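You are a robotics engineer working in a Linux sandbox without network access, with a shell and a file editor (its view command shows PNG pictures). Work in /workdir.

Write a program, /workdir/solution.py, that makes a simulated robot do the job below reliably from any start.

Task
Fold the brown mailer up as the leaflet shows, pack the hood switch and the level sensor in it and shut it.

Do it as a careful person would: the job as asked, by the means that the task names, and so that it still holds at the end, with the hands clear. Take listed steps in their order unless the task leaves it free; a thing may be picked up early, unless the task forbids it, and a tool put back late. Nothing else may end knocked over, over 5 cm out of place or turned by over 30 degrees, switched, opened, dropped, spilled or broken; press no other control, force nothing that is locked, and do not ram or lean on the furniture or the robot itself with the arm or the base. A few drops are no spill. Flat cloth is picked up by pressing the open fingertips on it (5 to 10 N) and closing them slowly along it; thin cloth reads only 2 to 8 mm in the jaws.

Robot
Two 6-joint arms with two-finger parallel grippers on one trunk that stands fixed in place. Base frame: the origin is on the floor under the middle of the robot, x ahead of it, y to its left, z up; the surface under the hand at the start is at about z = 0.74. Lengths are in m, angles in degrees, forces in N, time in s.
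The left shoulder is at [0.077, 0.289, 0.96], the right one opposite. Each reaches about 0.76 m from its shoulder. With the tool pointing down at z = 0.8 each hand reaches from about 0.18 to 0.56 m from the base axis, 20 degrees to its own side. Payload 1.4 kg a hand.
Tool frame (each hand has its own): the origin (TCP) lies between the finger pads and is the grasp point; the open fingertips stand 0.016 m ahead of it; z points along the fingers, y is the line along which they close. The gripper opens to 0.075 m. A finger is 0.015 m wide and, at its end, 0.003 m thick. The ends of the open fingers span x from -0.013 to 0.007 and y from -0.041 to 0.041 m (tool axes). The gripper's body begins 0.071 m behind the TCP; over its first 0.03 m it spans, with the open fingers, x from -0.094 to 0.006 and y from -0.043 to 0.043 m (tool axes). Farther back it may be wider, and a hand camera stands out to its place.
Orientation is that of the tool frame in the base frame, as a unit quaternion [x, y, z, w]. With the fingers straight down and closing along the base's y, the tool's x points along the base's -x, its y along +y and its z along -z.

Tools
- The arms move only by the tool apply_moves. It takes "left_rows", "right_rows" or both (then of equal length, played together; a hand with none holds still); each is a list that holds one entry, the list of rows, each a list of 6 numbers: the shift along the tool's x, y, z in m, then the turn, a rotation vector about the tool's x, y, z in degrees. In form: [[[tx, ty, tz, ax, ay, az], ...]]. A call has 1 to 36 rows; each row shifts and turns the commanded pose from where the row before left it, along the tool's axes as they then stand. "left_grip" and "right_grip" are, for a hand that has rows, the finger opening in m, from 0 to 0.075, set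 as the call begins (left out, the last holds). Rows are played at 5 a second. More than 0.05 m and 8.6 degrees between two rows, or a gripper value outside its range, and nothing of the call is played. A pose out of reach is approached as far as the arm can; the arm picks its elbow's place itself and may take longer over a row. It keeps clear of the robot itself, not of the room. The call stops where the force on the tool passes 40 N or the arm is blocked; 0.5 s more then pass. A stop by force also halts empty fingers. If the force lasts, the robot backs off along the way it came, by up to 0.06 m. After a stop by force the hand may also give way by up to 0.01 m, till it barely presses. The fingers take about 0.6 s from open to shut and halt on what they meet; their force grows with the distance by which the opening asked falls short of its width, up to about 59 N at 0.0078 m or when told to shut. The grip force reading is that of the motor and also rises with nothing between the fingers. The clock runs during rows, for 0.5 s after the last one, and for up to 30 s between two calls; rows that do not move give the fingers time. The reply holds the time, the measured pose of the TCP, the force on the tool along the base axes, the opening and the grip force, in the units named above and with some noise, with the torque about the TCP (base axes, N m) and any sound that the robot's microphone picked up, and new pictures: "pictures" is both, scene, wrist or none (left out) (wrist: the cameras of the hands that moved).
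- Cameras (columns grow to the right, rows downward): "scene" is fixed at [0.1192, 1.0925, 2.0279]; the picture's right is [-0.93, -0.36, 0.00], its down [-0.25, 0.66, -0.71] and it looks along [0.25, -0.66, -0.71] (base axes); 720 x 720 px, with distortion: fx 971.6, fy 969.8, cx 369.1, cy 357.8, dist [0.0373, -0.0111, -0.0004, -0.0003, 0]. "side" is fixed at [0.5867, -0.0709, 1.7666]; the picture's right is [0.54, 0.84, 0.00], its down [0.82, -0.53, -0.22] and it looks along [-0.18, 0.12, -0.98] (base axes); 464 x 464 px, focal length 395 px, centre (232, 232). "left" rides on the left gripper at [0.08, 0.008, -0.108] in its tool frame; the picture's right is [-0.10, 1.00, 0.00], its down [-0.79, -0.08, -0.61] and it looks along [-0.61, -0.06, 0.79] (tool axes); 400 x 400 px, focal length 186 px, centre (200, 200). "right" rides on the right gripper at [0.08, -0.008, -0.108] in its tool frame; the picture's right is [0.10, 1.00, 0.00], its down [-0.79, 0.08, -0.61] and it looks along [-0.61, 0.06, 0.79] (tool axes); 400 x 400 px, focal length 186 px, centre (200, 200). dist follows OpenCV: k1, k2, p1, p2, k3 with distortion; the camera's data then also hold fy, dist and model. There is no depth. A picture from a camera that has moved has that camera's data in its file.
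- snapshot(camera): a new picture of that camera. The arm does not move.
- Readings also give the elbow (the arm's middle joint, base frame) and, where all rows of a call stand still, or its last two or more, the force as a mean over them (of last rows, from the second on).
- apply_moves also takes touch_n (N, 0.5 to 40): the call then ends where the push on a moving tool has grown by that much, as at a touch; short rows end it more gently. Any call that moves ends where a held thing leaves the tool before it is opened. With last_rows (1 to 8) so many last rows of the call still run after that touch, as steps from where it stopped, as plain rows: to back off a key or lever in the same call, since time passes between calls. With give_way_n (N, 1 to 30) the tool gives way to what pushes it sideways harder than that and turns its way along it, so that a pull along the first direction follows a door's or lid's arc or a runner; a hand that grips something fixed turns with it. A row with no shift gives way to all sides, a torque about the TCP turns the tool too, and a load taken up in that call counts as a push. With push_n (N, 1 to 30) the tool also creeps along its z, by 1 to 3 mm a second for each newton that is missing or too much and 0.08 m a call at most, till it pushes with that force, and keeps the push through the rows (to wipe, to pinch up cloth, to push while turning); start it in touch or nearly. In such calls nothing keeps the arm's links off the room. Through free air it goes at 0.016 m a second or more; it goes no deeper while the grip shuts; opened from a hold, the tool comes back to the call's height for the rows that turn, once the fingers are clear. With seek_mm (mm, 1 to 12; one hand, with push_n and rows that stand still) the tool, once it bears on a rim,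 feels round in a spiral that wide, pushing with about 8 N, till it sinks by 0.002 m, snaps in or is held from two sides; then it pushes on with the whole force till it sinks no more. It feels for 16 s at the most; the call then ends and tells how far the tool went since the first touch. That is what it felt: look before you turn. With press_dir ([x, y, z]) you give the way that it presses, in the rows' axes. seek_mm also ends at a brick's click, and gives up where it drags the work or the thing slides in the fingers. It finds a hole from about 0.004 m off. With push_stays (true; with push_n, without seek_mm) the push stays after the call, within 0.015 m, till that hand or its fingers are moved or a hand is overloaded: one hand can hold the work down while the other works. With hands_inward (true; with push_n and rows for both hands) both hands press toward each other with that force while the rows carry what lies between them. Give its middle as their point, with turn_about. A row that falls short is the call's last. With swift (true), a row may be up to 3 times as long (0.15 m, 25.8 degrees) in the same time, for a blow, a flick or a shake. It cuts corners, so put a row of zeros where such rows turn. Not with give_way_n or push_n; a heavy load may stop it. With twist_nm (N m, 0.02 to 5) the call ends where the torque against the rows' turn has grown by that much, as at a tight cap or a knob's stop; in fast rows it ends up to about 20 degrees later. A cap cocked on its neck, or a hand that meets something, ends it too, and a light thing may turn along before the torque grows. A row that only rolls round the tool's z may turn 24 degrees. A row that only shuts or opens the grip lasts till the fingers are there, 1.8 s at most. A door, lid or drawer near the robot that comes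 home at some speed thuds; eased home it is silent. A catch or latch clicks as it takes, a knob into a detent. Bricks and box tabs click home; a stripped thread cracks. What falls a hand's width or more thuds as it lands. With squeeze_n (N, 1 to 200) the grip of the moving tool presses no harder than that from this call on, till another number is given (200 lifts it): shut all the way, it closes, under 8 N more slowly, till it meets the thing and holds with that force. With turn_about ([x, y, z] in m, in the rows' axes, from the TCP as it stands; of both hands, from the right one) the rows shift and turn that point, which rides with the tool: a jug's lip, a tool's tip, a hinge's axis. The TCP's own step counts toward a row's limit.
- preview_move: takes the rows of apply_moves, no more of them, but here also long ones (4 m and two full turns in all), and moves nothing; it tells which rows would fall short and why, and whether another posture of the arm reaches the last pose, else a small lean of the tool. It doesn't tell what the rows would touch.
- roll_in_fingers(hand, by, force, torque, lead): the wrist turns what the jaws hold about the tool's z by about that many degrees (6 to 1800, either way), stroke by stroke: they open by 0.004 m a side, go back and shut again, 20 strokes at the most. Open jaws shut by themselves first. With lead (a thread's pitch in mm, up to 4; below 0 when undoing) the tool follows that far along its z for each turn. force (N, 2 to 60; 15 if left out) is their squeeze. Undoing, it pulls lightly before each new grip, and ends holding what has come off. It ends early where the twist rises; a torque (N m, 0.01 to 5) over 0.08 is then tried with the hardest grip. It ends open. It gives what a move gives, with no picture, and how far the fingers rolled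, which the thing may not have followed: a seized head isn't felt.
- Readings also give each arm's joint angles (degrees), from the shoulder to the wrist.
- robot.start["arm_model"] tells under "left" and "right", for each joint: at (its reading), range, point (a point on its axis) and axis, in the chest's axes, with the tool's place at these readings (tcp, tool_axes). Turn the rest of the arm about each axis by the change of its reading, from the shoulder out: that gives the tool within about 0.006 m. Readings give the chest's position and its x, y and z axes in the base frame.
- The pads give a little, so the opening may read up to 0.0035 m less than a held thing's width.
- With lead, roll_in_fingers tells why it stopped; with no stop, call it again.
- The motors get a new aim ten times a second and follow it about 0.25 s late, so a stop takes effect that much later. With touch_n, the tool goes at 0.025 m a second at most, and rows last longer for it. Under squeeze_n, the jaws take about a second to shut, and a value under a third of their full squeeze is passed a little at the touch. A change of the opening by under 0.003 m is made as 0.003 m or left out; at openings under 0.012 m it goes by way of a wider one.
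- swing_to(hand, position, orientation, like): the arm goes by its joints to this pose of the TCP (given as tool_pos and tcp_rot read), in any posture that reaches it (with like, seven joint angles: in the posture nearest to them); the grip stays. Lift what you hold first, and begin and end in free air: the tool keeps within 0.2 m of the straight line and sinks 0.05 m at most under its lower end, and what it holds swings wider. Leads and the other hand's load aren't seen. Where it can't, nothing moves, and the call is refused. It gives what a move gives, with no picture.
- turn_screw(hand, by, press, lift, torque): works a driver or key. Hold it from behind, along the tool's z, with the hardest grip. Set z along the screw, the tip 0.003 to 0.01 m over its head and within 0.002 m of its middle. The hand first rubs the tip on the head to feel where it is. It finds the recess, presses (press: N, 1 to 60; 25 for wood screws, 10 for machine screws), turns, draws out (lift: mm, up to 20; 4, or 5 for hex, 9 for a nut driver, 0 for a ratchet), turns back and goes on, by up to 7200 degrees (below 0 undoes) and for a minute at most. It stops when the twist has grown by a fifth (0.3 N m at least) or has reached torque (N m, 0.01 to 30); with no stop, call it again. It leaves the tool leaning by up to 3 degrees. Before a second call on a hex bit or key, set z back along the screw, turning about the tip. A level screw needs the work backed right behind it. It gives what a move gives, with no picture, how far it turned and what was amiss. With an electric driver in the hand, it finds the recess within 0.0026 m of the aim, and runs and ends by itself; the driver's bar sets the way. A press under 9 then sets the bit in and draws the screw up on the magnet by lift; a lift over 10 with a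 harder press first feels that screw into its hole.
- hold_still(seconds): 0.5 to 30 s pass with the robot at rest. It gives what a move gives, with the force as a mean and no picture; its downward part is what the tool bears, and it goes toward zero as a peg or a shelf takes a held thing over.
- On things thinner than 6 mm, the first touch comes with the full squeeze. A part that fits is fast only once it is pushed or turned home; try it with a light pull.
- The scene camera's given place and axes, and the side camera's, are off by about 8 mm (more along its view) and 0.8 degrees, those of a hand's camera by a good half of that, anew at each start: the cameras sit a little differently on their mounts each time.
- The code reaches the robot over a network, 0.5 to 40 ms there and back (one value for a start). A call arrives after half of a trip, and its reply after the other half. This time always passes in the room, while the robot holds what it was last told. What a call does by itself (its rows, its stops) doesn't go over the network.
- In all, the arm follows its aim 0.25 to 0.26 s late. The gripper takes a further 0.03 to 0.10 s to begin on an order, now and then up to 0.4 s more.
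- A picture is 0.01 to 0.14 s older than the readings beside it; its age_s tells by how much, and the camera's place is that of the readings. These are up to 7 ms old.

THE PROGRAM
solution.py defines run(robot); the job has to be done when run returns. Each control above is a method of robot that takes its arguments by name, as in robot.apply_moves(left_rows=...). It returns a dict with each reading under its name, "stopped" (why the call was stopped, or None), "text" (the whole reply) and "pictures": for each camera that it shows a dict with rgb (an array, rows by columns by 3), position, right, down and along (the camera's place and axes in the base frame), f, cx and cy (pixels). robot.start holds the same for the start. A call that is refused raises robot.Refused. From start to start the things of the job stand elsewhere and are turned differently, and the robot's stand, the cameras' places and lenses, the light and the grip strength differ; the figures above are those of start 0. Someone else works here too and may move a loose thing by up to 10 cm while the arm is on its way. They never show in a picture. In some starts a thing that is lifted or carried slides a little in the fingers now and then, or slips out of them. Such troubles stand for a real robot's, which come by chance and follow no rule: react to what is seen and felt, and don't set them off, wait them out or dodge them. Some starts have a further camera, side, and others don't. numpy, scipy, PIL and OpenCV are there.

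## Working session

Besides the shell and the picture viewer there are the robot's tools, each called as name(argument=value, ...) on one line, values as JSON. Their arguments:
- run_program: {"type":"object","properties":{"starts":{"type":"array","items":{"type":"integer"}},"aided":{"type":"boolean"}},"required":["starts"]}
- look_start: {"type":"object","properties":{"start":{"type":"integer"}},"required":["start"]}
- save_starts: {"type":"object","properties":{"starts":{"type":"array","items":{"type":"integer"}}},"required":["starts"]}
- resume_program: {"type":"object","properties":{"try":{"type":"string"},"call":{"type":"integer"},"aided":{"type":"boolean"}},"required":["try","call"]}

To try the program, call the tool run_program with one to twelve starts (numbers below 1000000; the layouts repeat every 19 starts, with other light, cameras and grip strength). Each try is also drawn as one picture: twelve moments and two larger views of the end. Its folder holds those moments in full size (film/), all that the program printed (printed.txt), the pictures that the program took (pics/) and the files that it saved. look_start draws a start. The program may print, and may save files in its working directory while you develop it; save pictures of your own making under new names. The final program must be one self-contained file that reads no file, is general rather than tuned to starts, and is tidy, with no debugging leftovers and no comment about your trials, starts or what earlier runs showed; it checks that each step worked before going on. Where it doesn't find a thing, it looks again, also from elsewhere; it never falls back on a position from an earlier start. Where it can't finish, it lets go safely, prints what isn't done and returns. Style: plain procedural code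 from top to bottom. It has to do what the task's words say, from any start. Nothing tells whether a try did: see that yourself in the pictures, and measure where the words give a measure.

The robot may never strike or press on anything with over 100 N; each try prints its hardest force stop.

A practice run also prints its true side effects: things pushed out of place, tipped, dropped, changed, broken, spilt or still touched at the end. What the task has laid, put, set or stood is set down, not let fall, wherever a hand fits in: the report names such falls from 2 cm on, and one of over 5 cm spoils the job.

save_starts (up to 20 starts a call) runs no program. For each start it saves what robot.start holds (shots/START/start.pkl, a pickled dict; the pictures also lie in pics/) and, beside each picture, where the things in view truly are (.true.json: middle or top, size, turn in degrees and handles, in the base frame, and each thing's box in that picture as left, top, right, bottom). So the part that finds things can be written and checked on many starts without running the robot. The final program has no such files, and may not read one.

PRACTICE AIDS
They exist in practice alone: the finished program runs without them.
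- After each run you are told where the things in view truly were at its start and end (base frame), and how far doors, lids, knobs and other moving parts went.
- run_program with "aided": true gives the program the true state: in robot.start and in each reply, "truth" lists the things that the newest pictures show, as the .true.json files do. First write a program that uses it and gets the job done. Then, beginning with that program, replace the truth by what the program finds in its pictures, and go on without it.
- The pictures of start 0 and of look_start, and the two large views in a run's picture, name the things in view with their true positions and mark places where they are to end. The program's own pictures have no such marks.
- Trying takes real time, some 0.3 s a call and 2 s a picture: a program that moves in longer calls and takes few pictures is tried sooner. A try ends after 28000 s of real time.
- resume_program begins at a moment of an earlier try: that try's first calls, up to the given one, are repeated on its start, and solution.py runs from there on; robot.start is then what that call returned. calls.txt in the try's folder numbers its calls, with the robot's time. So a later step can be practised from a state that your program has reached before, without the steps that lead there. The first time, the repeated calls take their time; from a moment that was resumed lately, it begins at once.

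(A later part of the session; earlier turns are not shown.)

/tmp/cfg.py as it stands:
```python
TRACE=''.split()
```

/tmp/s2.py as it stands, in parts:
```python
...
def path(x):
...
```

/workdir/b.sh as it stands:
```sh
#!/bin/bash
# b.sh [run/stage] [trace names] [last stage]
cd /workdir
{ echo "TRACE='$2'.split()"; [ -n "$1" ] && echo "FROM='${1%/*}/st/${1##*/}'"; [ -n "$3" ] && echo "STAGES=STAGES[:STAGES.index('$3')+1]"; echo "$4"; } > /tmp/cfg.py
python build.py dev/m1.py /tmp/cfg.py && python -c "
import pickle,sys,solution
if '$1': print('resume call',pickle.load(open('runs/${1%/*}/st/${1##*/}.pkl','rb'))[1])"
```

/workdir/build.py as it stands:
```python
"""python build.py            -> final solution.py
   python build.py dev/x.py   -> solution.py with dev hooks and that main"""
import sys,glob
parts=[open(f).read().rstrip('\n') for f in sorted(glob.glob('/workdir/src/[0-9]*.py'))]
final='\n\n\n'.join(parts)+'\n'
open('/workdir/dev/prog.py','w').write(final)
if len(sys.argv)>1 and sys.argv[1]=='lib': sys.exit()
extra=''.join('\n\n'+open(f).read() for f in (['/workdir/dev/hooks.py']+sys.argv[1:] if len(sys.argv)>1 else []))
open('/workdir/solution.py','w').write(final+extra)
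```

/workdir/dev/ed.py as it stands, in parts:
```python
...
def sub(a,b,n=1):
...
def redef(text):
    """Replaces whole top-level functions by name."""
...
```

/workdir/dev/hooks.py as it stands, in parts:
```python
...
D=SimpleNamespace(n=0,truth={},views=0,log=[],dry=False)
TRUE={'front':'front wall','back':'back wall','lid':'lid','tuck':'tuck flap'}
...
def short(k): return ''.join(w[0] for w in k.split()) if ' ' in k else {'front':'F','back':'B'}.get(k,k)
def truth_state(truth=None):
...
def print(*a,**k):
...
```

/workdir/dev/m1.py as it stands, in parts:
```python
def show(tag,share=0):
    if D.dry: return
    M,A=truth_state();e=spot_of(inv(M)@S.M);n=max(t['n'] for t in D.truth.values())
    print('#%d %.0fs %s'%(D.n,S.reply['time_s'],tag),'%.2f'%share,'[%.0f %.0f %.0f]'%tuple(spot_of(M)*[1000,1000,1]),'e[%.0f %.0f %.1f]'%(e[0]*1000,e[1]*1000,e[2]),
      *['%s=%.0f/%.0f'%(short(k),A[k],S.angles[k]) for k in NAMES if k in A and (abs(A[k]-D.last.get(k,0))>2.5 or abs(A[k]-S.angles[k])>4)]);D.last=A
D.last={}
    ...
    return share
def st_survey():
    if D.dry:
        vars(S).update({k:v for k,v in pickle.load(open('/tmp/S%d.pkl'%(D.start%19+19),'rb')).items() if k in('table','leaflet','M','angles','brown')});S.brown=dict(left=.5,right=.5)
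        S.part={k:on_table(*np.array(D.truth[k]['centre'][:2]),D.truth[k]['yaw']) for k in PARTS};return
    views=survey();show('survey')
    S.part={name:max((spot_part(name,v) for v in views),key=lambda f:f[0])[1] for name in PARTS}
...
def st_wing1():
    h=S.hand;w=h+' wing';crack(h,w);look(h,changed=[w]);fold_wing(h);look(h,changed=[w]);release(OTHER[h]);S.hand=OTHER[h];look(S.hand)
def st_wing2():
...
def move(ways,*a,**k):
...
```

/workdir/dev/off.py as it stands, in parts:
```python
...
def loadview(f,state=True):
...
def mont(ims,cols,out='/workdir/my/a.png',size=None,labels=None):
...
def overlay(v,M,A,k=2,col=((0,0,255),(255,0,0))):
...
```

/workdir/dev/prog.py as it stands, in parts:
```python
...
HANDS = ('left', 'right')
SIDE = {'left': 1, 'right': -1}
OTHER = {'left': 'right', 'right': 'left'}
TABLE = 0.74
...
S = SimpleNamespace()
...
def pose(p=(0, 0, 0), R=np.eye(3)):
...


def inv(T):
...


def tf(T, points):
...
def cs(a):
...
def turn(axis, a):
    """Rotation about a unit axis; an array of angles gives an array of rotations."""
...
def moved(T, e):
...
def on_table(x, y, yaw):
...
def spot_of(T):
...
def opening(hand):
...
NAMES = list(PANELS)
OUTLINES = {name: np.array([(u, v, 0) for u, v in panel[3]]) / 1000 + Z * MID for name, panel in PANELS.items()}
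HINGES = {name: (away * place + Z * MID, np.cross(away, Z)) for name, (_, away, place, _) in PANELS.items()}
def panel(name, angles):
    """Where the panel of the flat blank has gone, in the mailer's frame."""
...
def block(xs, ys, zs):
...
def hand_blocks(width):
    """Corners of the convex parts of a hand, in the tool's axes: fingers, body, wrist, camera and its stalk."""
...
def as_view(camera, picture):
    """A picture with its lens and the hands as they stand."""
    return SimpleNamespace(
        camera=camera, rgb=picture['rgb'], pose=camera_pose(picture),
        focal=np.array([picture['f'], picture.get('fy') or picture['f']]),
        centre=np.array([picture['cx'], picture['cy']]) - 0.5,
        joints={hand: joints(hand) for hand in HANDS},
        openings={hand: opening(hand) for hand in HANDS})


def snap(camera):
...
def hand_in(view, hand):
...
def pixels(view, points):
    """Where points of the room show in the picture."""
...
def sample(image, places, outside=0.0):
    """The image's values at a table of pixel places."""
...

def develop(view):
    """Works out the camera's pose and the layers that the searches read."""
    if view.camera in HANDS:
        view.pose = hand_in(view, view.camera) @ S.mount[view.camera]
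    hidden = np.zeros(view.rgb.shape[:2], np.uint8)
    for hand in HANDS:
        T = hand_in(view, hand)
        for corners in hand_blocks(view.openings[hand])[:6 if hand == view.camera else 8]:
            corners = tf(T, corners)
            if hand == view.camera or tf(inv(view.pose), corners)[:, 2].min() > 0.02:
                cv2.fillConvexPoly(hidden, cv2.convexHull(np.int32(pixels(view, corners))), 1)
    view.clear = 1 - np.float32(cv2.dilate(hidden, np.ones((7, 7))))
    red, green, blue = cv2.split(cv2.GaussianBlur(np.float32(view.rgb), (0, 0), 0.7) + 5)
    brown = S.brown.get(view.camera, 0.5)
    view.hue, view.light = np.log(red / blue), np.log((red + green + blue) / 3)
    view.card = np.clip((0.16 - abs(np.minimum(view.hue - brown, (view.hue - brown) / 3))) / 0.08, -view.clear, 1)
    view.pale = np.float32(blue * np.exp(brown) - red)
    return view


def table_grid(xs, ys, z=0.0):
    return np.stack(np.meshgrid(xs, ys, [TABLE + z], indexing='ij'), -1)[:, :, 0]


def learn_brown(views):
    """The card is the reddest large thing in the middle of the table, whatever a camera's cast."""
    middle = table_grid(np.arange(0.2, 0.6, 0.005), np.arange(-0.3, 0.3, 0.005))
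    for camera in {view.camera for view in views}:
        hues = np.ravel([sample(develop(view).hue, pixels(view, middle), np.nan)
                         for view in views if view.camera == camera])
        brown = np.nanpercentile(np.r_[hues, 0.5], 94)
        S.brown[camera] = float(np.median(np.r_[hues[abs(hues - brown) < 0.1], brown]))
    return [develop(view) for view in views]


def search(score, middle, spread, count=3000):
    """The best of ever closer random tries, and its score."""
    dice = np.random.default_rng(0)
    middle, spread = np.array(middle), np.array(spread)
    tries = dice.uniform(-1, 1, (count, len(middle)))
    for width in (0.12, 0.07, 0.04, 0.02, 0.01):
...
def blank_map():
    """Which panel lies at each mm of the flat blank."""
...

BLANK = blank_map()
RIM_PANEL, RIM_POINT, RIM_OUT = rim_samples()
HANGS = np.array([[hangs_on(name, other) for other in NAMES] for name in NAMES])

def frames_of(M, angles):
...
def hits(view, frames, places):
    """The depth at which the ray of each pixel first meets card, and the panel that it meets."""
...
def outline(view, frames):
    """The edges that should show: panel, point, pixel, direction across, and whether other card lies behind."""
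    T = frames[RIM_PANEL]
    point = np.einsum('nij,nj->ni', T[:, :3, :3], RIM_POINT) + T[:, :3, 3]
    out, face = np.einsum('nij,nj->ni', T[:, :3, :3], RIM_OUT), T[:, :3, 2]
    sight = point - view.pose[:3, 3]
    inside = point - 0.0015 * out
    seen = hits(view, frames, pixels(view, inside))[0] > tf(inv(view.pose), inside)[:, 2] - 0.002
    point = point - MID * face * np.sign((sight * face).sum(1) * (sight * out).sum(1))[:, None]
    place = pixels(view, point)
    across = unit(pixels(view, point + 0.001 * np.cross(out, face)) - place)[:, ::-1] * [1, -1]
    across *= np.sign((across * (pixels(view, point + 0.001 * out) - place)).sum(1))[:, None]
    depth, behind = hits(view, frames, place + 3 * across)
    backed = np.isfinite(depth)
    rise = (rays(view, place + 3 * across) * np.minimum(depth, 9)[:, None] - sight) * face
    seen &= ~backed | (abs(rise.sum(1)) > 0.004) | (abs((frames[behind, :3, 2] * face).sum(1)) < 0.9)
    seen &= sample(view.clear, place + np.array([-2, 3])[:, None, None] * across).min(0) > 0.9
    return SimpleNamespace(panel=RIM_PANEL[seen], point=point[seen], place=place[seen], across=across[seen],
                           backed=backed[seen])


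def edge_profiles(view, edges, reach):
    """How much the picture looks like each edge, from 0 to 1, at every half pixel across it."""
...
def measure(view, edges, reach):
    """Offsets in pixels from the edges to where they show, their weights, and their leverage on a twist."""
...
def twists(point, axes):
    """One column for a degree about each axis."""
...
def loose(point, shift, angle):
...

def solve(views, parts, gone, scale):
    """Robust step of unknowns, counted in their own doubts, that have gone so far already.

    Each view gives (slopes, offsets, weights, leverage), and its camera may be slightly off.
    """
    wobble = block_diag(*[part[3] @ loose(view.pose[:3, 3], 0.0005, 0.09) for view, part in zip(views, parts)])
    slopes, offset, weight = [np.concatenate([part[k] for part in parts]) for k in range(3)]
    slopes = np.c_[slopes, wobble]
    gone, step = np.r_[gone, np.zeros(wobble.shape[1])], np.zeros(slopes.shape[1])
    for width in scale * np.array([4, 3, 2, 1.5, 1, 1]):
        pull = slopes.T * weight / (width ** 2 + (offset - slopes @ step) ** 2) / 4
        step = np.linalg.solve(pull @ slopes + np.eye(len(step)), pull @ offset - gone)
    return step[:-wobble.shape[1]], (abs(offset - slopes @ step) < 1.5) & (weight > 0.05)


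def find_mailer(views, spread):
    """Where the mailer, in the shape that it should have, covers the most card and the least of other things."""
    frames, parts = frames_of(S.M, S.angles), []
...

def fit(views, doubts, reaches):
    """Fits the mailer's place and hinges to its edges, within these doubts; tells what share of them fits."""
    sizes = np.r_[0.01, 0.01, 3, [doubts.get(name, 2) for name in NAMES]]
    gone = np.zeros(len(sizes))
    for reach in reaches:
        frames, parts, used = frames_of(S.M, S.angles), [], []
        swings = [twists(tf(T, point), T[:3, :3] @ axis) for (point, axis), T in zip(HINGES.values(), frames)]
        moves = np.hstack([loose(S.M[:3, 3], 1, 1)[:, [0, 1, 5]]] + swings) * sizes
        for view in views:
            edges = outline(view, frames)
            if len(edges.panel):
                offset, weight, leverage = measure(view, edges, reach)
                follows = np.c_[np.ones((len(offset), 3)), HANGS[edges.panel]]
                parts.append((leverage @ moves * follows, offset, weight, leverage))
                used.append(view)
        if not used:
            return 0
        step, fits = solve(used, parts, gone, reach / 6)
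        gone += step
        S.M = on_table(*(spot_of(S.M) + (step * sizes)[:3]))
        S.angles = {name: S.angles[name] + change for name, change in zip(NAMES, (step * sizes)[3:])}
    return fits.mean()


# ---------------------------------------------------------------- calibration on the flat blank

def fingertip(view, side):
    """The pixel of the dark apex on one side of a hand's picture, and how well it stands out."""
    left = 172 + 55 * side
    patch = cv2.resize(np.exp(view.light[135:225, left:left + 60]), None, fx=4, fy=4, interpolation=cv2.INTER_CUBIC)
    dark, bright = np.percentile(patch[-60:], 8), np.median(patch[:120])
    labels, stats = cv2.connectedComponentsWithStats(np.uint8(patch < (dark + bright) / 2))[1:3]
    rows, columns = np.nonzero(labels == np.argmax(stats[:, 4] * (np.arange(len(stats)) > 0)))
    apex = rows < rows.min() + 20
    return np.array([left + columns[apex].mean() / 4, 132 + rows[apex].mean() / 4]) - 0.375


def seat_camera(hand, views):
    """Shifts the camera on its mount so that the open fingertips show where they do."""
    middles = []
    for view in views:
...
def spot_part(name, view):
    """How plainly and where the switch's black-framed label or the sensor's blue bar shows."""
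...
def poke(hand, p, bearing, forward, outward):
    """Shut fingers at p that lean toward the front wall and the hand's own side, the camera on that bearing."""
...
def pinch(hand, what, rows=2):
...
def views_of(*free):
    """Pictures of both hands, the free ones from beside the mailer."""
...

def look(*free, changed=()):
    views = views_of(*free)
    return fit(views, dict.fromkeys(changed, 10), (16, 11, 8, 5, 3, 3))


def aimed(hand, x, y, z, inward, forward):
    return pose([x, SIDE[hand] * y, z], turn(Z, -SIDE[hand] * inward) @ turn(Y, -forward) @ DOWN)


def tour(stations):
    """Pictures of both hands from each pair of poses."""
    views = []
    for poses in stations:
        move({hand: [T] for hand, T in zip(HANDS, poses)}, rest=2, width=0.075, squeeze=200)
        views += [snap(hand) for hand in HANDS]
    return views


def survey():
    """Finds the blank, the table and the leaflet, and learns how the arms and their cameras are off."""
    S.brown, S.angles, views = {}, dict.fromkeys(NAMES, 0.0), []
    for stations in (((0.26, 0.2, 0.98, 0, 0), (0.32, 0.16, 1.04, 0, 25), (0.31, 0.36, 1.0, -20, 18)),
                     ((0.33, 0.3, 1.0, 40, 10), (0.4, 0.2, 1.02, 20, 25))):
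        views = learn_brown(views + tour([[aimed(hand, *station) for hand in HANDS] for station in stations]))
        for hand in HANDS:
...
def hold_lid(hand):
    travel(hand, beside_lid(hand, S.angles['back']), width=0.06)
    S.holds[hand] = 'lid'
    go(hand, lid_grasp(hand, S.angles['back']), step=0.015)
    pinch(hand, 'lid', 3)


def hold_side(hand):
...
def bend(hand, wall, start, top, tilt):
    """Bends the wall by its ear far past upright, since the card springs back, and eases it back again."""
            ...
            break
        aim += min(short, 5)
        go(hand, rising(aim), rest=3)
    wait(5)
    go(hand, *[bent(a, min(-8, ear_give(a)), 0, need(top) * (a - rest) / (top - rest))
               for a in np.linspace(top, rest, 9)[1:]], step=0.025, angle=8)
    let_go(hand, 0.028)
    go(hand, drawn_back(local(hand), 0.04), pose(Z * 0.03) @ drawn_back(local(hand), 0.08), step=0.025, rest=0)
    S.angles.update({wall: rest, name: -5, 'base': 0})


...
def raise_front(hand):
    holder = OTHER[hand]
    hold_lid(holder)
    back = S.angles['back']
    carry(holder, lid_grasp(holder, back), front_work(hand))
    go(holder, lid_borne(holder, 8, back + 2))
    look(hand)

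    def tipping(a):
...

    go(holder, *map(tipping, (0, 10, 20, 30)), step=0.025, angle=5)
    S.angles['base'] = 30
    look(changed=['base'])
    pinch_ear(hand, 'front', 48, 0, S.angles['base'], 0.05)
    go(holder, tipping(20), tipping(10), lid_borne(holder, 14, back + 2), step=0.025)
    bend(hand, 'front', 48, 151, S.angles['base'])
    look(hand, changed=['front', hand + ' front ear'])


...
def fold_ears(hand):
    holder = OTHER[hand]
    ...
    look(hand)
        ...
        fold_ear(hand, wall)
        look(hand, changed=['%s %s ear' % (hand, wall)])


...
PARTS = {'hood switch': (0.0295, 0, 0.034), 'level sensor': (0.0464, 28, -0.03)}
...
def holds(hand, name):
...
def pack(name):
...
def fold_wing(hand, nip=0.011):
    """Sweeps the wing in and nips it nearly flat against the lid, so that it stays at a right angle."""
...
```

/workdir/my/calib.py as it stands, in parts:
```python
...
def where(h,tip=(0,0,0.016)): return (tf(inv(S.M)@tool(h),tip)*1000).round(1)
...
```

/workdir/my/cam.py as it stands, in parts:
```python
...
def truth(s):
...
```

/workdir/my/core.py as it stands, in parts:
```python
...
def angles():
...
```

View /workdir/my/a.png

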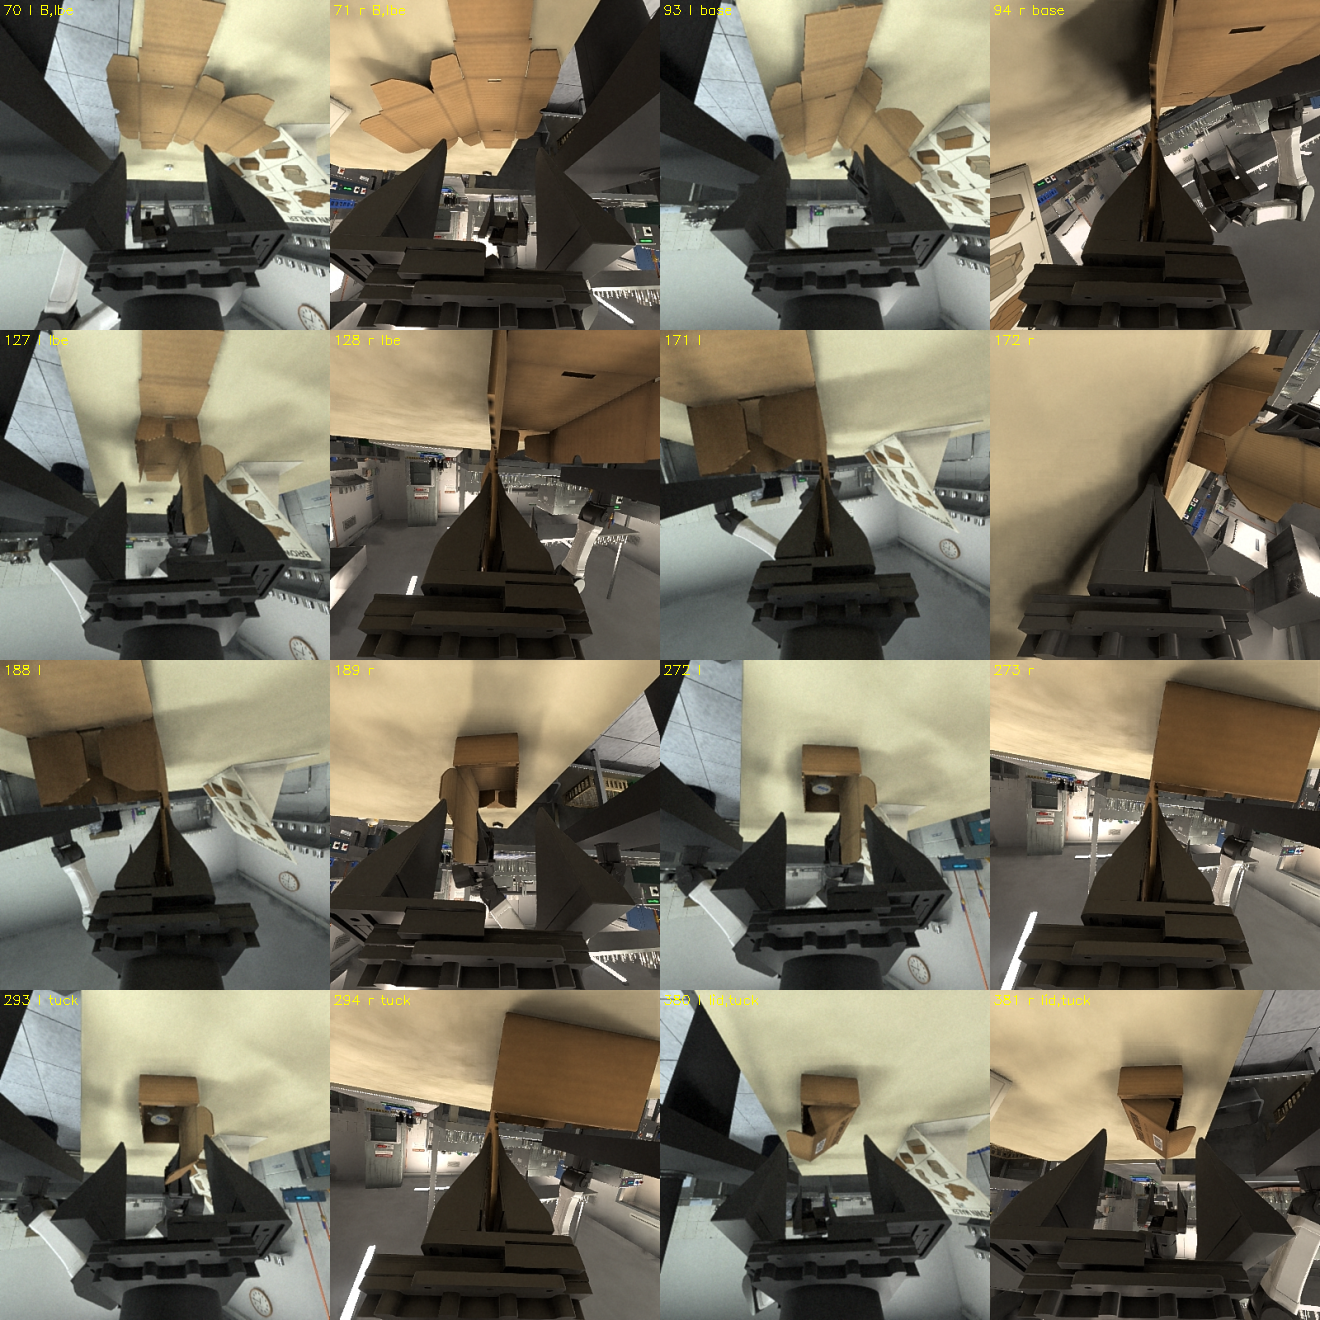

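```bash
cd /workdir && PYTHONPATH=dev python - <<'E'
from ed import *
sub("""        openings={hand: opening(hand) for hand in HANDS})""","""        openings={hand: opening(hand) for hand in HANDS}, shaky=5 if S.holds.get(camera) else 1)""")
sub("""    if view.camera in HANDS:
        view.pose = hand_in(view, view.camera) @ S.mount[view.camera]
""","""    view.pose, view.gone = hand_in(view, view.camera) @ S.mount[view.camera], np.zeros(6)
""")
redef('''
def solve(views, parts, gone, scale):
    """Robust step of unknowns, counted in their own doubts, that have gone so far already.

    Each view gives (slopes, offsets, weights, leverage). Its camera may be slightly off, and is set right.
    """
    plays = [loose(view.pose[:3, 3], 0.0005, 0.09) * view.shaky for view in views]
    slopes, offset, weight = [np.concatenate([part[k] for part in parts]) for k in range(3)]
    slopes = np.c_[slopes, block_diag(*[-part[3] @ own for part, own in zip(parts, plays)])]
    so_far, step = np.concatenate([gone] + [view.gone for view in views]), np.zeros(slopes.shape[1])
    for width in scale * np.array([4, 3, 2, 1.5, 1, 1]):
        pull = slopes.T * weight / (width ** 2 + (offset - slopes @ step) ** 2) / 4
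        step = np.linalg.solve(pull @ slopes + np.eye(len(step)), pull @ offset - so_far)
    for view, own, change in zip(views, plays, step[len(gone):].reshape(-1, 6)):
        view.pose, view.gone = moved(np.eye(4), own @ change) @ view.pose, view.gone + change
    return step[:len(gone)], (abs(offset - slopes @ step) < 1.5) & (weight > 0.05)
''')
E
cat > dev/lk.py <<'E'
exec(open('/workdir/dev/off.py').read())
import time
def cases(runs):
    for run in runs:
        if not os.path.exists(run+'/looks.pkl'): continue
        for ns,free,changed in pickle.load(open(run+'/looks.pkl','rb')): yield run,ns,free,changed
def load(run,ns,free):
    V=[loadview(f'{run}/v/{k:04d}.pkl') for k in ns]
    for v in V:
        if not hasattr(v,'shaky'): v.shaky=5 if .001<v.openings[v.camera]<.014 else 1
    S.angles=dict(S.angles)
    return V
def reference(V):
    keep=S.M,dict(S.angles);T=V[-1].truth;M,A=truth_state(T);A={k:a for k,a in A.items() if k=='base' or T[TRUE[k]]['n']>=V[0].n}
    S.M=M;S.angles.update(A);sh=fit(V,{},(12,8,5,3,3));R=S.M;S.M,S.angles=keep;[develop(v) for v in V]
    return R,A,sh
E
cat > /tmp/t.py <<'E'
exec(open('/workdir/dev/lk.py').read())
import collections;W=collections.defaultdict(list)
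for run,ns,free,changed in cases(sorted(glob.glob('/workdir/runs/095_*'))):
    V=load(run,ns,free);R,A,sh=reference(V);t=time.time()
    s=fit(V,dict.fromkeys(changed,10),(16,11,8,5,3,3));e=spot_of(inv(R)@S.M)*[1000,1000,1];t=time.time()-t
    bad=['%s=%.0f/%.0f'%(short(k),a,S.angles[k]) for k,a in A.items() if abs(a-S.angles[k])>6]
    if bad or abs(e).max()>2 or s<.6: print(run[-2:],ns[0],','.join(map(short,changed)),'%.2f %.2f'%(sh,s),e.round().astype(int),*bad)
print(t)
E
python /tmp/t.py
```

```text
36 94 B,lbe,lw 0.88 0.84 [0 0 0] rbe=-12/-0
36 118 F,lfe 0.81 0.72 [ 0 -3  0] B=87/79 rfe=-11/-1
36 153  0.88 0.88 [0 0 0] lw=-4/-14
39 82 B,lbe,lw 0.87 0.84 [0 0 0] rbe=-12/-1
39 106 F,lfe 0.84 0.66 [ 0 -1  0] B=87/74 rfe=-11/-1
39 141  0.89 0.88 [0 0 0] lw=-4/-17
39 157 rbe 0.89 0.89 [0 0 0] rbe=97/89
40 104 B,lbe,lw 0.89 0.87 [0 0 0] rbe=-12/-1
40 128 F,lfe 0.84 0.79 [-1 -1  0] rfe=-12/-1
40 163  0.88 0.88 [0 0 0] lw=-4/-12
43 92 B,rbe,rw 0.87 0.82 [0 0 0] lbe=-10/-1
43 103 base 0.84 0.78 [ 1 -2  0] B=74/82 lid=4/-3
43 117 F,rfe 0.87 0.76 [-1  0  0] B=87/81 lfe=-12/-2 rw=-10/-3
43 151  0.83 0.83 [0 0 0] rw=-4/-10
43 214  0.75 0.74 [ 0 -1  0] lt=53/89
47 108 B,lbe,lw 0.88 0.81 [0 0 0] rbe=-13/-0
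47 132 F,lfe 0.76 0.70 [-2  0 -1] rfe=-12/1
47 167  0.83 0.84 [0 0 0] lw=-4/-15
54 92 B,rbe,rw 0.90 0.87 [0 0 0] lbe=-12/-1
54 116 F,rfe 0.84 0.79 [0 1 0] lfe=-12/-1
54 129 rfe 0.81 0.80 [0 0 0] rfe=84/92
54 151  0.82 0.80 [0 0 0] rw=-4/-15
54 214  0.62 0.71 [-1  0  0] li=25/90
0.04784750938415527
```

```bash
cd /workdir && PYTHONPATH=dev python - <<'E'
from ed import *
redef('''
def fit(views, doubts, reaches):
    """Fits the mailer's place and hinges to its edges, within these doubts; tells what share of them fits."""
    sizes = np.r_[0.01, 0.01, 3, [doubts.get(name, 1 if name == 'base' else 3) for name in NAMES]]
    gone = np.zeros(len(sizes))
    for reach in reaches:
        frames, parts, used = frames_of(S.M, S.angles), [], []
        swings = [twists(tf(T, point), T[:3, :3] @ axis) for (point, axis), T in zip(HINGES.values(), frames)]
        moves = np.hstack([loose(S.M[:3, 3], 1, 1)[:, [0, 1, 5]]] + swings) * sizes
        for view in views:
            edges = outline(view, frames)
            if len(edges.panel):
                offset, weight, leverage = measure(view, edges, reach)
                follows = np.c_[np.ones((len(offset), 3)), HANGS[edges.panel]]
                parts.append((leverage @ moves * follows, offset, weight, leverage))
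                used.append(view)
        if not used:
            return 0
        step, fits = solve(used, parts, gone, reach / 6)
        gone += step
        S.M = on_table(*(spot_of(S.M) + (step * sizes)[:3]))
        S.angles = {name: S.angles[name] + change for name, change in zip(NAMES, (step * sizes)[3:])}
    return fits.mean()


def agreement(views, angles):
    """How well the mailer with these angles explains the pictures, by its edges and by the card that it covers."""
    frames, total = frames_of(S.M, angles), 0
    for view in views:
        edges = outline(view, frames)
        if len(edges.panel):
            steps, strength = edge_profiles(view, edges, 2)
            shown = (np.tanh(strength) * (1 - (steps / 3) ** 2)).max(1)
            total += (shown - np.where(edges.backed, 0.3, 0.45)).sum()
        total += np.isfinite(hits(view, frames, GRID)[0]) @ view.card[GRID[:, 1], GRID[:, 0]] * 0.3
    return total


def scan(views, name):
    """The angle of this hinge that explains the pictures best."""
    tries = S.angles[name] + np.arange(-150, 150, 3)
    tries = tries[(-25 < tries) & (tries < (50 if name == 'base' else 135))]
    return max(tries, key=lambda a: agreement(views, {**S.angles, name: a}) - min(abs(a - S.angles[name]), 30) / 10)
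''')
sub("""BLANK = blank_map()
""","""BLANK = blank_map()
GRID = np.int32(block(range(2, 400, 5), range(2, 300, 5), (0,))[:, :2])
""")
redef('''
def look(*free, changed=()):
    """Measures the mailer's place and its hinges, above all those that were just changed."""
    return measure_mailer(views_of(*free), changed)


def measure_mailer(views, changed):
    """Fits the mailer where it should be and, if that fits poorly, wherever else it shows."""
    expected, fits = (S.M, S.angles), []
    for spread in (None, (0.03, 0.03, 12), (0.15, 0.15, 40)):
        S.M, S.angles = expected
        views = [develop(view) for view in views]
        if spread:
            S.M = find_mailer(views, spread)[0]
        fit(views, dict.fromkeys(changed, 10), (16, 11, 8, 5))
        for name in changed:
            S.angles = {**S.angles, name: scan(views, name)}
        share = fit(views, {}, (8, 5, 3, 3))
        fits.append((agreement(views, S.angles), share, S.M, S.angles))
        if share > 0.72:
            break
    _, share, S.M, S.angles = max(fits, key=lambda found: found[0])
    return share
''')
E
cat > /tmp/t.py <<'E'
exec(open('/workdir/dev/lk.py').read())
rng=np.random.default_rng(1);mode=sys.argv[1];T=[]
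for run,ns,free,changed in cases(sorted(glob.glob('/workdir/runs/095_*'))):
    if mode=='ang' and not changed: continue
    V=load(run,ns,free);R,A,sh=reference(V)
    S.angles.update({k:a+rng.normal()*1.5 for k,a in A.items() if k not in changed and k!='base'});p=''
    if mode=='ang': k=changed[0];S.angles[k]=A.get(k,0)+(rng.choice([-25,25,40]) if A.get(k,0)>40 else 22);p='%.0f'%S.angles[k]
    if mode=='pos':
        held=max(v.shaky for v in V)>1;S.M=S.M@pose(np.r_[cs(rng.uniform(0,360)),0]*(.015 if held else .09),turn(Z,rng.normal()*(3 if held else 10)))
    t=time.time();s=measure_mailer(V,changed);e=spot_of(inv(R)@S.M)*[1000,1000,1];T.append(time.time()-t)
    bad=['%s=%.0f/%.0f'%(short(k),a,S.angles[k]) for k,a in A.items() if abs(a-S.angles[k])>7]
    if bad or abs(e).max()>2.5 or s<.6: print(run[-2:],ns[0],','.join(map(short,changed)),p,'%.2f %.2f'%(sh,s),e.round().astype(int),*bad[:3])
print(mode,len(T),np.mean(T),max(T))
E
export OMP_NUM_THREADS=1 OPENBLAS_NUM_THREADS=1; python /tmp/t.py ang > /tmp/d1.txt 2>&1 & python /tmp/t.py pos > /tmp/d2.txt 2>&1; wait; cat /tmp/d1.txt /tmp/d2.txt
```

```text
36 131 lfe 60 0.85 0.86 [0 0 0] lfe=86/73
39 149 rfe 117 0.87 0.86 [0 0 0] rfe=92/82
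39 157 rbe 137 0.89 0.89 [0 0 0] rbe=97/88
39 282 tuck 47 0.78 0.78 [0 0 0] tuck=25/43
39 293 tuck 102 0.81 0.82 [0 0 0] tuck=62/101
39 319 lw 131 0.81 0.76 [0 0 0] lw=91/109
40 80 lbe 36 0.98 0.94 [0 0 0] lbe=14/25
43 129 rfe 60 0.83 0.82 [0 0 0] rfe=85/75
43 159 lfe 64 0.86 0.86 [0 0 0] lfe=89/80
47 175 rfe 67 0.85 0.84 [0 0 0] rfe=92/81
47 183 rbe 122 0.88 0.88 [0 0 0] rbe=97/89
54 129 rfe 59 0.81 0.81 [0 0 0] rfe=84/76
54 167 lbe 72 0.88 0.87 [0 0 0] lbe=97/89
ang 77 0.879591365913292 2.128136396408081
36 131 lfe  0.85 0.87 [0 0 0] lfe=86/74
39 149 rfe  0.87 0.86 [0 0 0] rfe=92/82
39 157 rbe  0.89 0.89 [0 0 0] rbe=97/87
39 319 lw  0.81 0.78 [0 0 0] lw=91/105
40 80 lbe  0.98 0.94 [0 0 0] lbe=14/25
40 112   0.88 0.86 [0 0 0] lt=0/-8
40 133   0.83 0.83 [ 0 -3  0]
40 269   0.79 0.79 [0 0 0] rfe=89/82
43 67 rbe  0.97 0.79 [0 0 0] rbe=16/5
47 96 B,lbe  0.93 0.80 [0 0 0] lbe=15/46
47 175 rfe  0.85 0.85 [0 0 0] rfe=92/82
47 183 rbe  0.88 0.88 [0 0 0] rbe=97/87
54 167 lbe  0.88 0.87 [0 0 0] lbe=97/89
pos 136 0.8162319905617658 5.189989805221558
```

```bash
cd /workdir && cat > /tmp/t2.py <<'E'
exec(open('/workdir/dev/lk.py').read())
ims=[];lab=[]
for run,ns,free,changed in cases(sorted(glob.glob('/workdir/runs/095_*'))):
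    if (run[-2:],ns[0]) not in (('39',149),('36',131),('39',157),('39',293),('39',319),('40',80)): continue
    V=load(run,ns,free);R,A,sh=reference(V);S.M=R;S.angles.update(A);v=[v for v in V if v.camera==free[0]][0]
    im=overlay(v,R,S.angles,3);c=pixels(v,tf(R@panel(changed[0],S.angles),OUTLINES[changed[0]].mean(0)))*3;x,y=np.clip(c.astype(int),200,1000);ims.append(im[y-200:y+200,x-200:x+200]);lab.append('%s %d'%(run[-2:],ns[0]))
mont(ims,3,labels=lab)
E
python /tmp/t2.py
```

```text
(no output)
```

View /workdir/my/a.png

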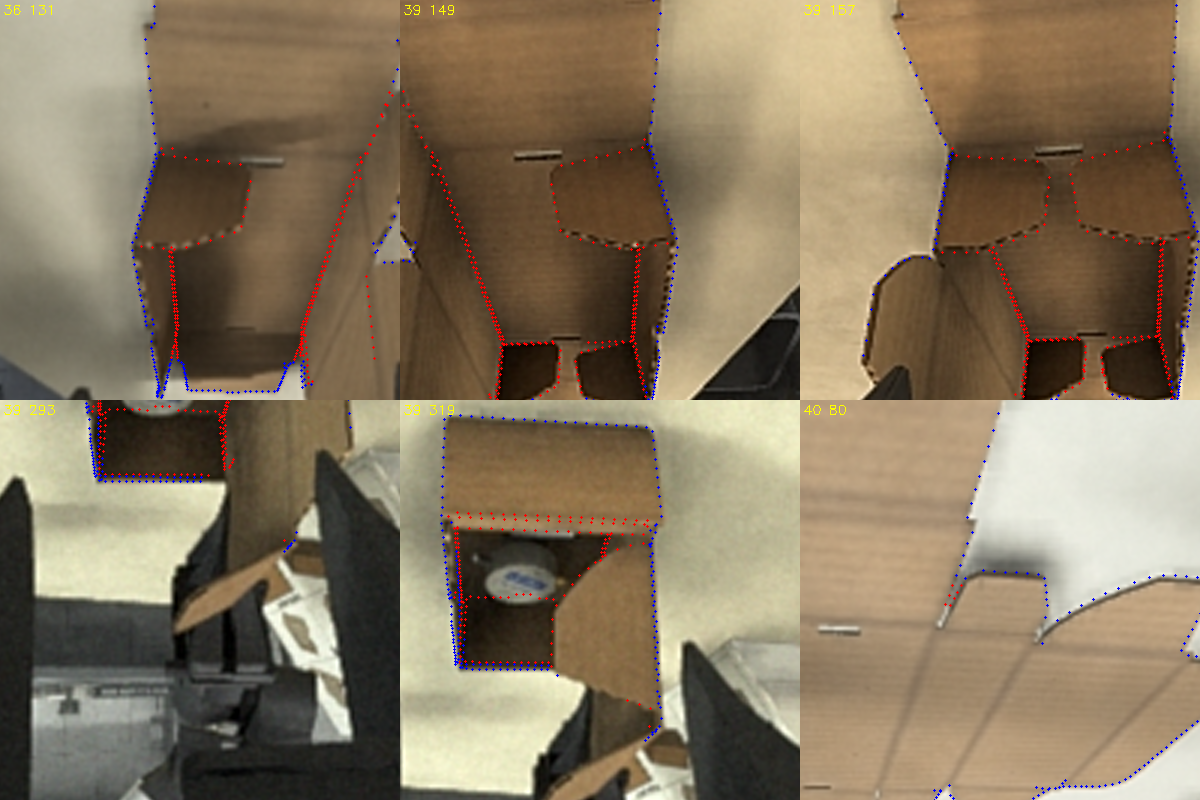

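```bash
cd /workdir && PYTHONPATH=dev python - <<'E'
from ed import *
redef('''
def develop(view):
    """Works out the camera's pose and the layers that the searches read."""
    view.pose, view.gone = hand_in(view, view.camera) @ S.mount[view.camera], np.zeros(6)
    free = np.full(view.rgb.shape[:2], 9, np.float32)
    for hand, count in ((OTHER[view.camera], 8), (view.camera, 6)):
        blocks = [tf(hand_in(view, hand), corners) for corners in hand_blocks(view.openings[hand])[:count]]
        depths = [tf(inv(view.pose), corners)[:, 2].min() for corners in blocks]
        for k in np.argsort(depths)[::-1]:
            if hand == view.camera or depths[k] > 0.02:
                cv2.fillConvexPoly(free, cv2.convexHull(np.int32(pixels(view, blocks[k]))), depths[k])
    view.free = cv2.erode(free, np.ones((7, 7)))
    view.clear = np.float32(view.free > 8)
    red, green, blue = cv2.split(cv2.GaussianBlur(np.float32(view.rgb), (0, 0), 0.7) + 5)
    brown = S.brown.get(view.camera, 0.5)
    view.hue, view.light = np.log(red / blue), np.log((red + green + blue) / 3)
    view.card = np.clip((0.16 - abs(np.minimum(view.hue - brown, (view.hue - brown) / 3))) / 0.08, -view.clear, 1)
    view.pale = np.float32(blue * np.exp(brown) - red)
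    return view


def watch_pose(hand, from_front=False):
    if from_front:
        return poke(hand, [-0.04, SIDE[hand] * 0.115, 0.21], 150, 20, 14)
    return poke(hand, [-0.02, SIDE[hand] * 0.17, 0.16], 100, 5, 35)


def views_of(free, twice):
    """Pictures of both hands, the free ones from beside the mailer and, if asked, from its front too."""
    views = []
    for from_front in (True, False)[not twice:]:
        if free:
            move({hand: [S.M @ watch_pose(hand, from_front)] for hand in free}, rest=2, width=0.075, squeeze=200)
        views += [snap(hand) for hand in (free if from_front else HANDS)]
    return views


def look(*free, changed=(), twice=False):
    """Measures the mailer's place and its hinges, above all those that were just changed."""
    return measure_mailer(views_of(free, twice), changed)
''')
sub("""    seen &= sample(view.clear, place + np.array([-2, 3])[:, None, None] * across).min(0) > 0.9
""","""    seen &= sample(view.free, place + np.array([-2, 3])[:, None, None] * across).min(0) > abs(sight @ view.pose[:3, 2])
""")
sub("""        look(hand, changed=['%s %s ear' % (hand, wall)])""","""        look(hand, changed=['%s %s ear' % (hand, wall)], twice=True)""")
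sub("""    S.angles.update({wall: rest, name: -5, 'base': 0})""","""    S.angles.update({wall: rest, name: -5, '%s %s ear' % (OTHER[hand], wall): -11, 'base': 0})""")
sub("""    pinch(hand, 'lid', 3)
""","""    pinch(hand, 'lid', 3)
    S.angles[hand + ' wing'] = -3
""")
sub("""    S.angles['base'] = 30
""","""    S.angles.update(base=22, back=back - 10)
""")
sub("""    bend(hand, 'front', 48, 151, S.angles['base'])
""","""    S.angles['back'] = back + 2
    bend(hand, 'front', 48, 151, S.angles['base'])
""")
s=open('dev/m1.py').read();a=s.index('def look(');b=s.index('def st_survey')
s=s[:a]+'''_measure=measure_mailer
def measure_mailer(views,changed):
    if D.dry: return 1
    D.log.append(([v.n for v in views],[v.camera for v in views if v.shaky==1],changed));pickle.dump(D.log,open('looks.pkl','wb'))
    share=_measure(views,changed);show(','.join(map(short,changed)),share);return share
'''+s[b:]
s=s.replace("fold_wing(h);look(h,changed=[w])","fold_wing(h);look(h,changed=[w],twice=True)").replace("e=spot_of(inv(M)@S.M);","e=spot_of(inv(M)@S.M);A={k:a for k,a in A.items() if k=='base' or D.truth[TRUE[k]]['n']>=D.n-3};").replace(";D.last=A",";D.last.update(A)")
open('dev/m1.py','w').write(s)
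E
./b.sh "" "" && python dev/dry.py 0 17 | grep -v "^hood\|^level"; ./b.sh 095_start43/side1 "lock_side close_side roll_side" side1
```

```text
start 0
601s lay:drag[19, 75, 25, 224, 217]
start 17
614s aside:park[2, 103, 172, 329, 135] lay:drag[25, 37, 29, 227, 136] ears1:fold_ear[18, 23, 95, 446, 0] shut:release[26, 41, 33, 238, 102]
resume call 168
```

resume_program(try="095_start43", call=168, aided=true)

```text
start 43: the program ran to its end; ended at 391 s after 50 calls; force stops 1, the hardest at 40 N; side effects: returns box lid is still touched; returns box right dust is still touched; returns box left inner is still touched; picture: runs/096_start43/film.png
truly, at the start (base frame, m): brown mailer middle [0.377, 0.068, 0.741], turned -86.0 degrees; hood switch middle [0.514, 0.283, 0.748], turned -94.0 degrees; brown mailer inside top [0.381, 0.068, 0.743], turned -86.0 degrees; level sensor middle [0.358, -0.316, 0.748], turned -127.0 degrees; brown mailer right front ear middle [0.31, -0.043, 0.741], turned to -0.0 degrees (shut 90.0, open 0.0); brown mailer right wall top middle [0.387, -0.079, 0.741], turned to -0.0 degrees (shut 90.0, open 0.0); brown mailer right inner wall middle [0.389, -0.109, 0.741], turned to -0.0 degrees (shut 90.0, open 0.0); brown mailer right outer wall middle [0.385, -0.048, 0.741], turned to -0.0 degrees (shut 90.0, open 0.0); brown mailer front wall middle [0.301, 0.063, 0.741], turned to 0.0 degrees (shut 90.0, open 0.0); brown mailer right back ear middle [0.459, -0.033, 0.741], turned to 0.0 degrees (shut 90.0, open 0.0); brown mailer back wall middle [0.454, 0.073, 0.741], turned to -0.0 degrees (shut 90.0, open 0.0); brown mailer left inner wall middle [0.366, 0.244, 0.741], turned to -0.0 degrees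 (shut 90.0, open 0.0); brown mailer left front ear middle [0.295, 0.169, 0.741], turned to -0.0 degrees (shut 90.0, open 0.0); brown mailer right lid wing middle [0.535, -0.019, 0.741], turned to 0.0 degrees (shut 90.0, open 0.0); brown mailer left outer wall middle [0.37, 0.184, 0.741], turned to -0.0 degrees (shut 90.0, open 0.0); brown mailer left wall top middle [0.368, 0.214, 0.741], turned to -0.0 degrees (shut 90.0, open 0.0)
truly, at the end (base frame, m): brown mailer middle [0.438, -0.082, 0.742], turned -94.0 degrees; hood switch middle [0.428, 0.479, 0.748], turned -52.0 degrees; brown mailer inside top [0.442, -0.083, 0.743], turned -94.0 degrees; level sensor middle [0.333, -0.472, 0.748], turned -140.0 degrees; brown mailer right lid wing middle [0.478, -0.182, 0.844], turned to -5.2 degrees (shut 90.0, open 0.0); brown mailer left inner wall middle [0.443, -0.013, 0.776], turned to 76.3 degrees (shut 90.0, open 0.0); brown mailer left back ear middle [0.472, 0.0, 0.767], turned to 89.3 degrees (shut 90.0, open 0.0); brown mailer left wall top middle [0.445, 0.005, 0.798], turned to 73.6 degrees (shut 90.0, open 0.0); brown mailer left outer wall middle [0.445, 0.007, 0.769], turned to 87.3 degrees (shut 90.0, open 0.0); brown mailer right back ear middle [0.459, -0.167, 0.767], turned to 96.1 degrees (shut 90.0, open 0.0); brown mailer left front ear middle [0.416, 0.005, 0.769], turned to 89.1 degrees (shut 90.0, open 0.0); brown mailer back wall middle [0.486, -0.086, 0.769], turned to 91.5 degrees (shut 90.0, open 0.0); brown mailer left lid wing middle [0.491, 0.011, 0.844], turned to -0.2 degrees (shut 90.0, open 0.0); brown mailer lid middle [0.484, -0.086, 0.844], turned to 0.7 degrees (shut 90.0, open 0.0); brown mailer right front ear middle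 [0.402, -0.167, 0.769], turned to 82.4 degrees (shut 90.0, open 0.0); brown mailer front wall middle [0.388, -0.078, 0.769], turned to 87.2 degrees (shut 90.0, open 0.0)
truly, parts that move: brown mailer right front ear turns from 90 (shut) to 0 (open) degrees: -0 at the start, -28.2 to 148.9 on the way, 82.4 at the end; brown mailer right wall top turns from 90 (shut) to 0 (open) degrees: -0 at the start, -0 to 3.3 on the way, 1 at the end; brown mailer right inner wall turns from 90 (shut) to 0 (open) degrees: -0 at the start, -0 to 1.2 on the way, 1 at the end; brown mailer right outer wall turns from 90 (shut) to 0 (open) degrees: -0 at the start, -0 to 4.7 on the way, 0.7 at the end; brown mailer front wall turns from 90 (shut) to 0 (open) degrees: 0 at the start, 0 to 92.9 on the way, 87.2 at the end; brown mailer right back ear turns from 90 (shut) to 0 (open) degrees: 0 at the start, -22.9 to 169.8 on the way, 96.1 at the end; brown mailer back wall turns from 90 (shut) to 0 (open) degrees: -0 at the start, -0 to 145.6 on the way, 91.5 at the end; brown mailer left inner wall turns from 90 (shut) to 0 (open) degrees: -0 at the start, -0 to 88.2 on the way, 76.3 at the end
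TROUBLE side1 stopped in row 28 (left hand): the force on the tool passed its limit at 40 N (the readings are from after the stop); the commanded pose is now the measured one
```

```bash
cd /workdir && cat $(ls -d runs/* | tail -1)/log.txt | cut -c1-150 | head -22
```

```text
#176 322s F 0.85 [432 -68 -1] e[-0 -3 -0.1] F=87/88 B=93/92 lid=-5/-4 lfe=89/91 lbe=96/95 rfe=82/81 rbe=96/96 rw=-4/-3
#182 333s  0.83 [436 -78 -2] e[-2 -3 -0.0] lid=-0/1 lo=6/5 lt=4/4 li=3/4
  #184 l [-6 145 68] L57 w0.0/43 F 7 1 -6  lo=47 lt=7 li=6
  #186 l [-3 124 78] [-6 170 56] L43 w51.0/0 F -5 15 1  lo=58 lt=12 li=13
  #188 l [-9 74 56] [-9 125 57] L40 w51.4/0 F -11 10 16  lo=67 lt=82 li=31
  #190 l [34 65 54] [32 104 56] L50 w38.5/2 F -10 5 12  lfe=97 lo=69 lt=74 li=41
  #192 l [36 69 54] [34 98 55] L51 w29.3/3 F -6 -1 16  lfe=91 lo=74 lt=85 li=25
  #194 l [40 56 56] [39 75 55] L52 w18.7/0 F -5 -2 12  B=89 lid=3 lfe=88 lbe=94 lt=81 li=31
  #196 l [39 62 53] L51 w3.4/0 F -2 -5 11  lt=74 li=40
  #198 l [40 57 57] [40 71 55] L60 w14.3/0 F 2 -3 7  li=39
  #200 l [40 62 56] L60 w8.3/0 F 1 0 7  lt=76
  #202 l [34 62 43] L58 w7.9/0 F -3 -3 24  lt=57 li=64
  #204 l [41 60 55] L61 w8.5/0 F -5 2 8  lfe=90 lo=76 lt=59 li=61
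  #206 l [40 55 54] [39 70 52] L60 w14.3/0 F -1 -4 6  lbe=92 lt=63 li=56
  #208 l [39 59 53] L60 w9.9/0 F 0 -4 6 
  #210 l [32 60 37] L58 w9.6/0 F 0 -4 22  lbe=90 lo=80 lt=38 li=88 rw=-6
  #212 l [41 57 53] L61 w10.0/0 F -3 0 8  lt=45 li=81
  #214 l [39 55 52] [38 68 50] L59 w13.8/0 F -3 -1 5  lfe=88 lt=54 li=69
  #216 l [38 60 51] L59 w7.3/0 F -2 -1 5 
#217 STOP stopped in row 28 (left hand): the force on the tool passed its limit at 40 N (the readings are from after the
  #218 l [39 57 33] L58 w7.6/0 F 1 -2 2  B=92 lid=1 lo=87 lt=74 li=76
TROUBLE side1 stopped in row 28 (left hand): the force on the tool passed its limit at 40 N (the readings are from after the stop); the commanded pose
```

```bash
cd /workdir && cat > /tmp/t2.py <<'E'
exec(open('/workdir/dev/lk.py').read())
ims=[];lab=[]
for n in (39,40,47):
    run=f'/workdir/runs/095_start{n}';vars(S).update(pickle.load(open(run+'/st/pack.pkl','rb'))[0])
    for m,name in zip([m for m in pickle.load(open(run+'/moves.pkl','rb')) if 'packed' in m['who']],PARTS):
        v=loadview(run+'/v/%04d.pkl'%(m['n']+1));p,T=spot_part(name,v);print(n,name,round(p,2),spot_of(inv(S.M)@T));ims.append(v.rgb[:260,70:330]);lab.append(n)
mont(ims,4,labels=lab,size=300)
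E
python /tmp/t2.py
```

```text
39 hood switch 0.37 [-0.003  0.034  1.778]
39 level sensor 1.65 [ -0.     -0.021 -30.619]
40 hood switch 0.18 [-0.012  0.069 -0.215]
47 hood switch 0.14 [-0.028  0.073  2.297]
```

View /workdir/my/a.png

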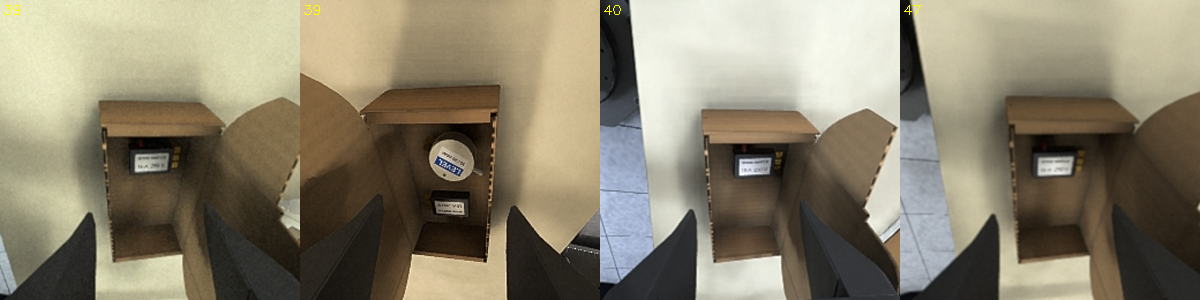

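```bash
cd /workdir && cat > /tmp/t2.py <<'E'
exec(open('/workdir/dev/lk.py').read())
def label_area(view, v):
    places = pixels(view, tf(S.M, table_grid(np.arange(-0.04, 0.04, 0.002), v + np.arange(-0.03, 0.03, 0.002), 0.019 - TABLE)))
    hue, light, clear = (sample(layer, places) for layer in (view.hue, view.light, view.clear))
    return ((hue < S.brown[view.camera] - 0.2) & (light > np.percentile(light, 30)) & (clear > 0.5)).sum() * 4
for n in (39,40,47):
    run=f'/workdir/runs/095_start{n}';vars(S).update(pickle.load(open(run+'/st/pack.pkl','rb'))[0])
    for m,name in zip([m for m in pickle.load(open(run+'/moves.pkl','rb')) if 'packed' in m['who']],PARTS):
        v=loadview(run+'/v/%04d.pkl'%(m['n']+1));print(n,name,label_area(v,.034),label_area(v,-.03))
E
python /tmp/t2.py
```

```text
39 hood switch 1200 0
39 level sensor 1216 1840
40 hood switch 1200 0
47 hood switch 1256 0
```

```bash
cd /workdir && ./b.sh 095_start39/shut "shut_lid"
```

```text
resume call 360
```

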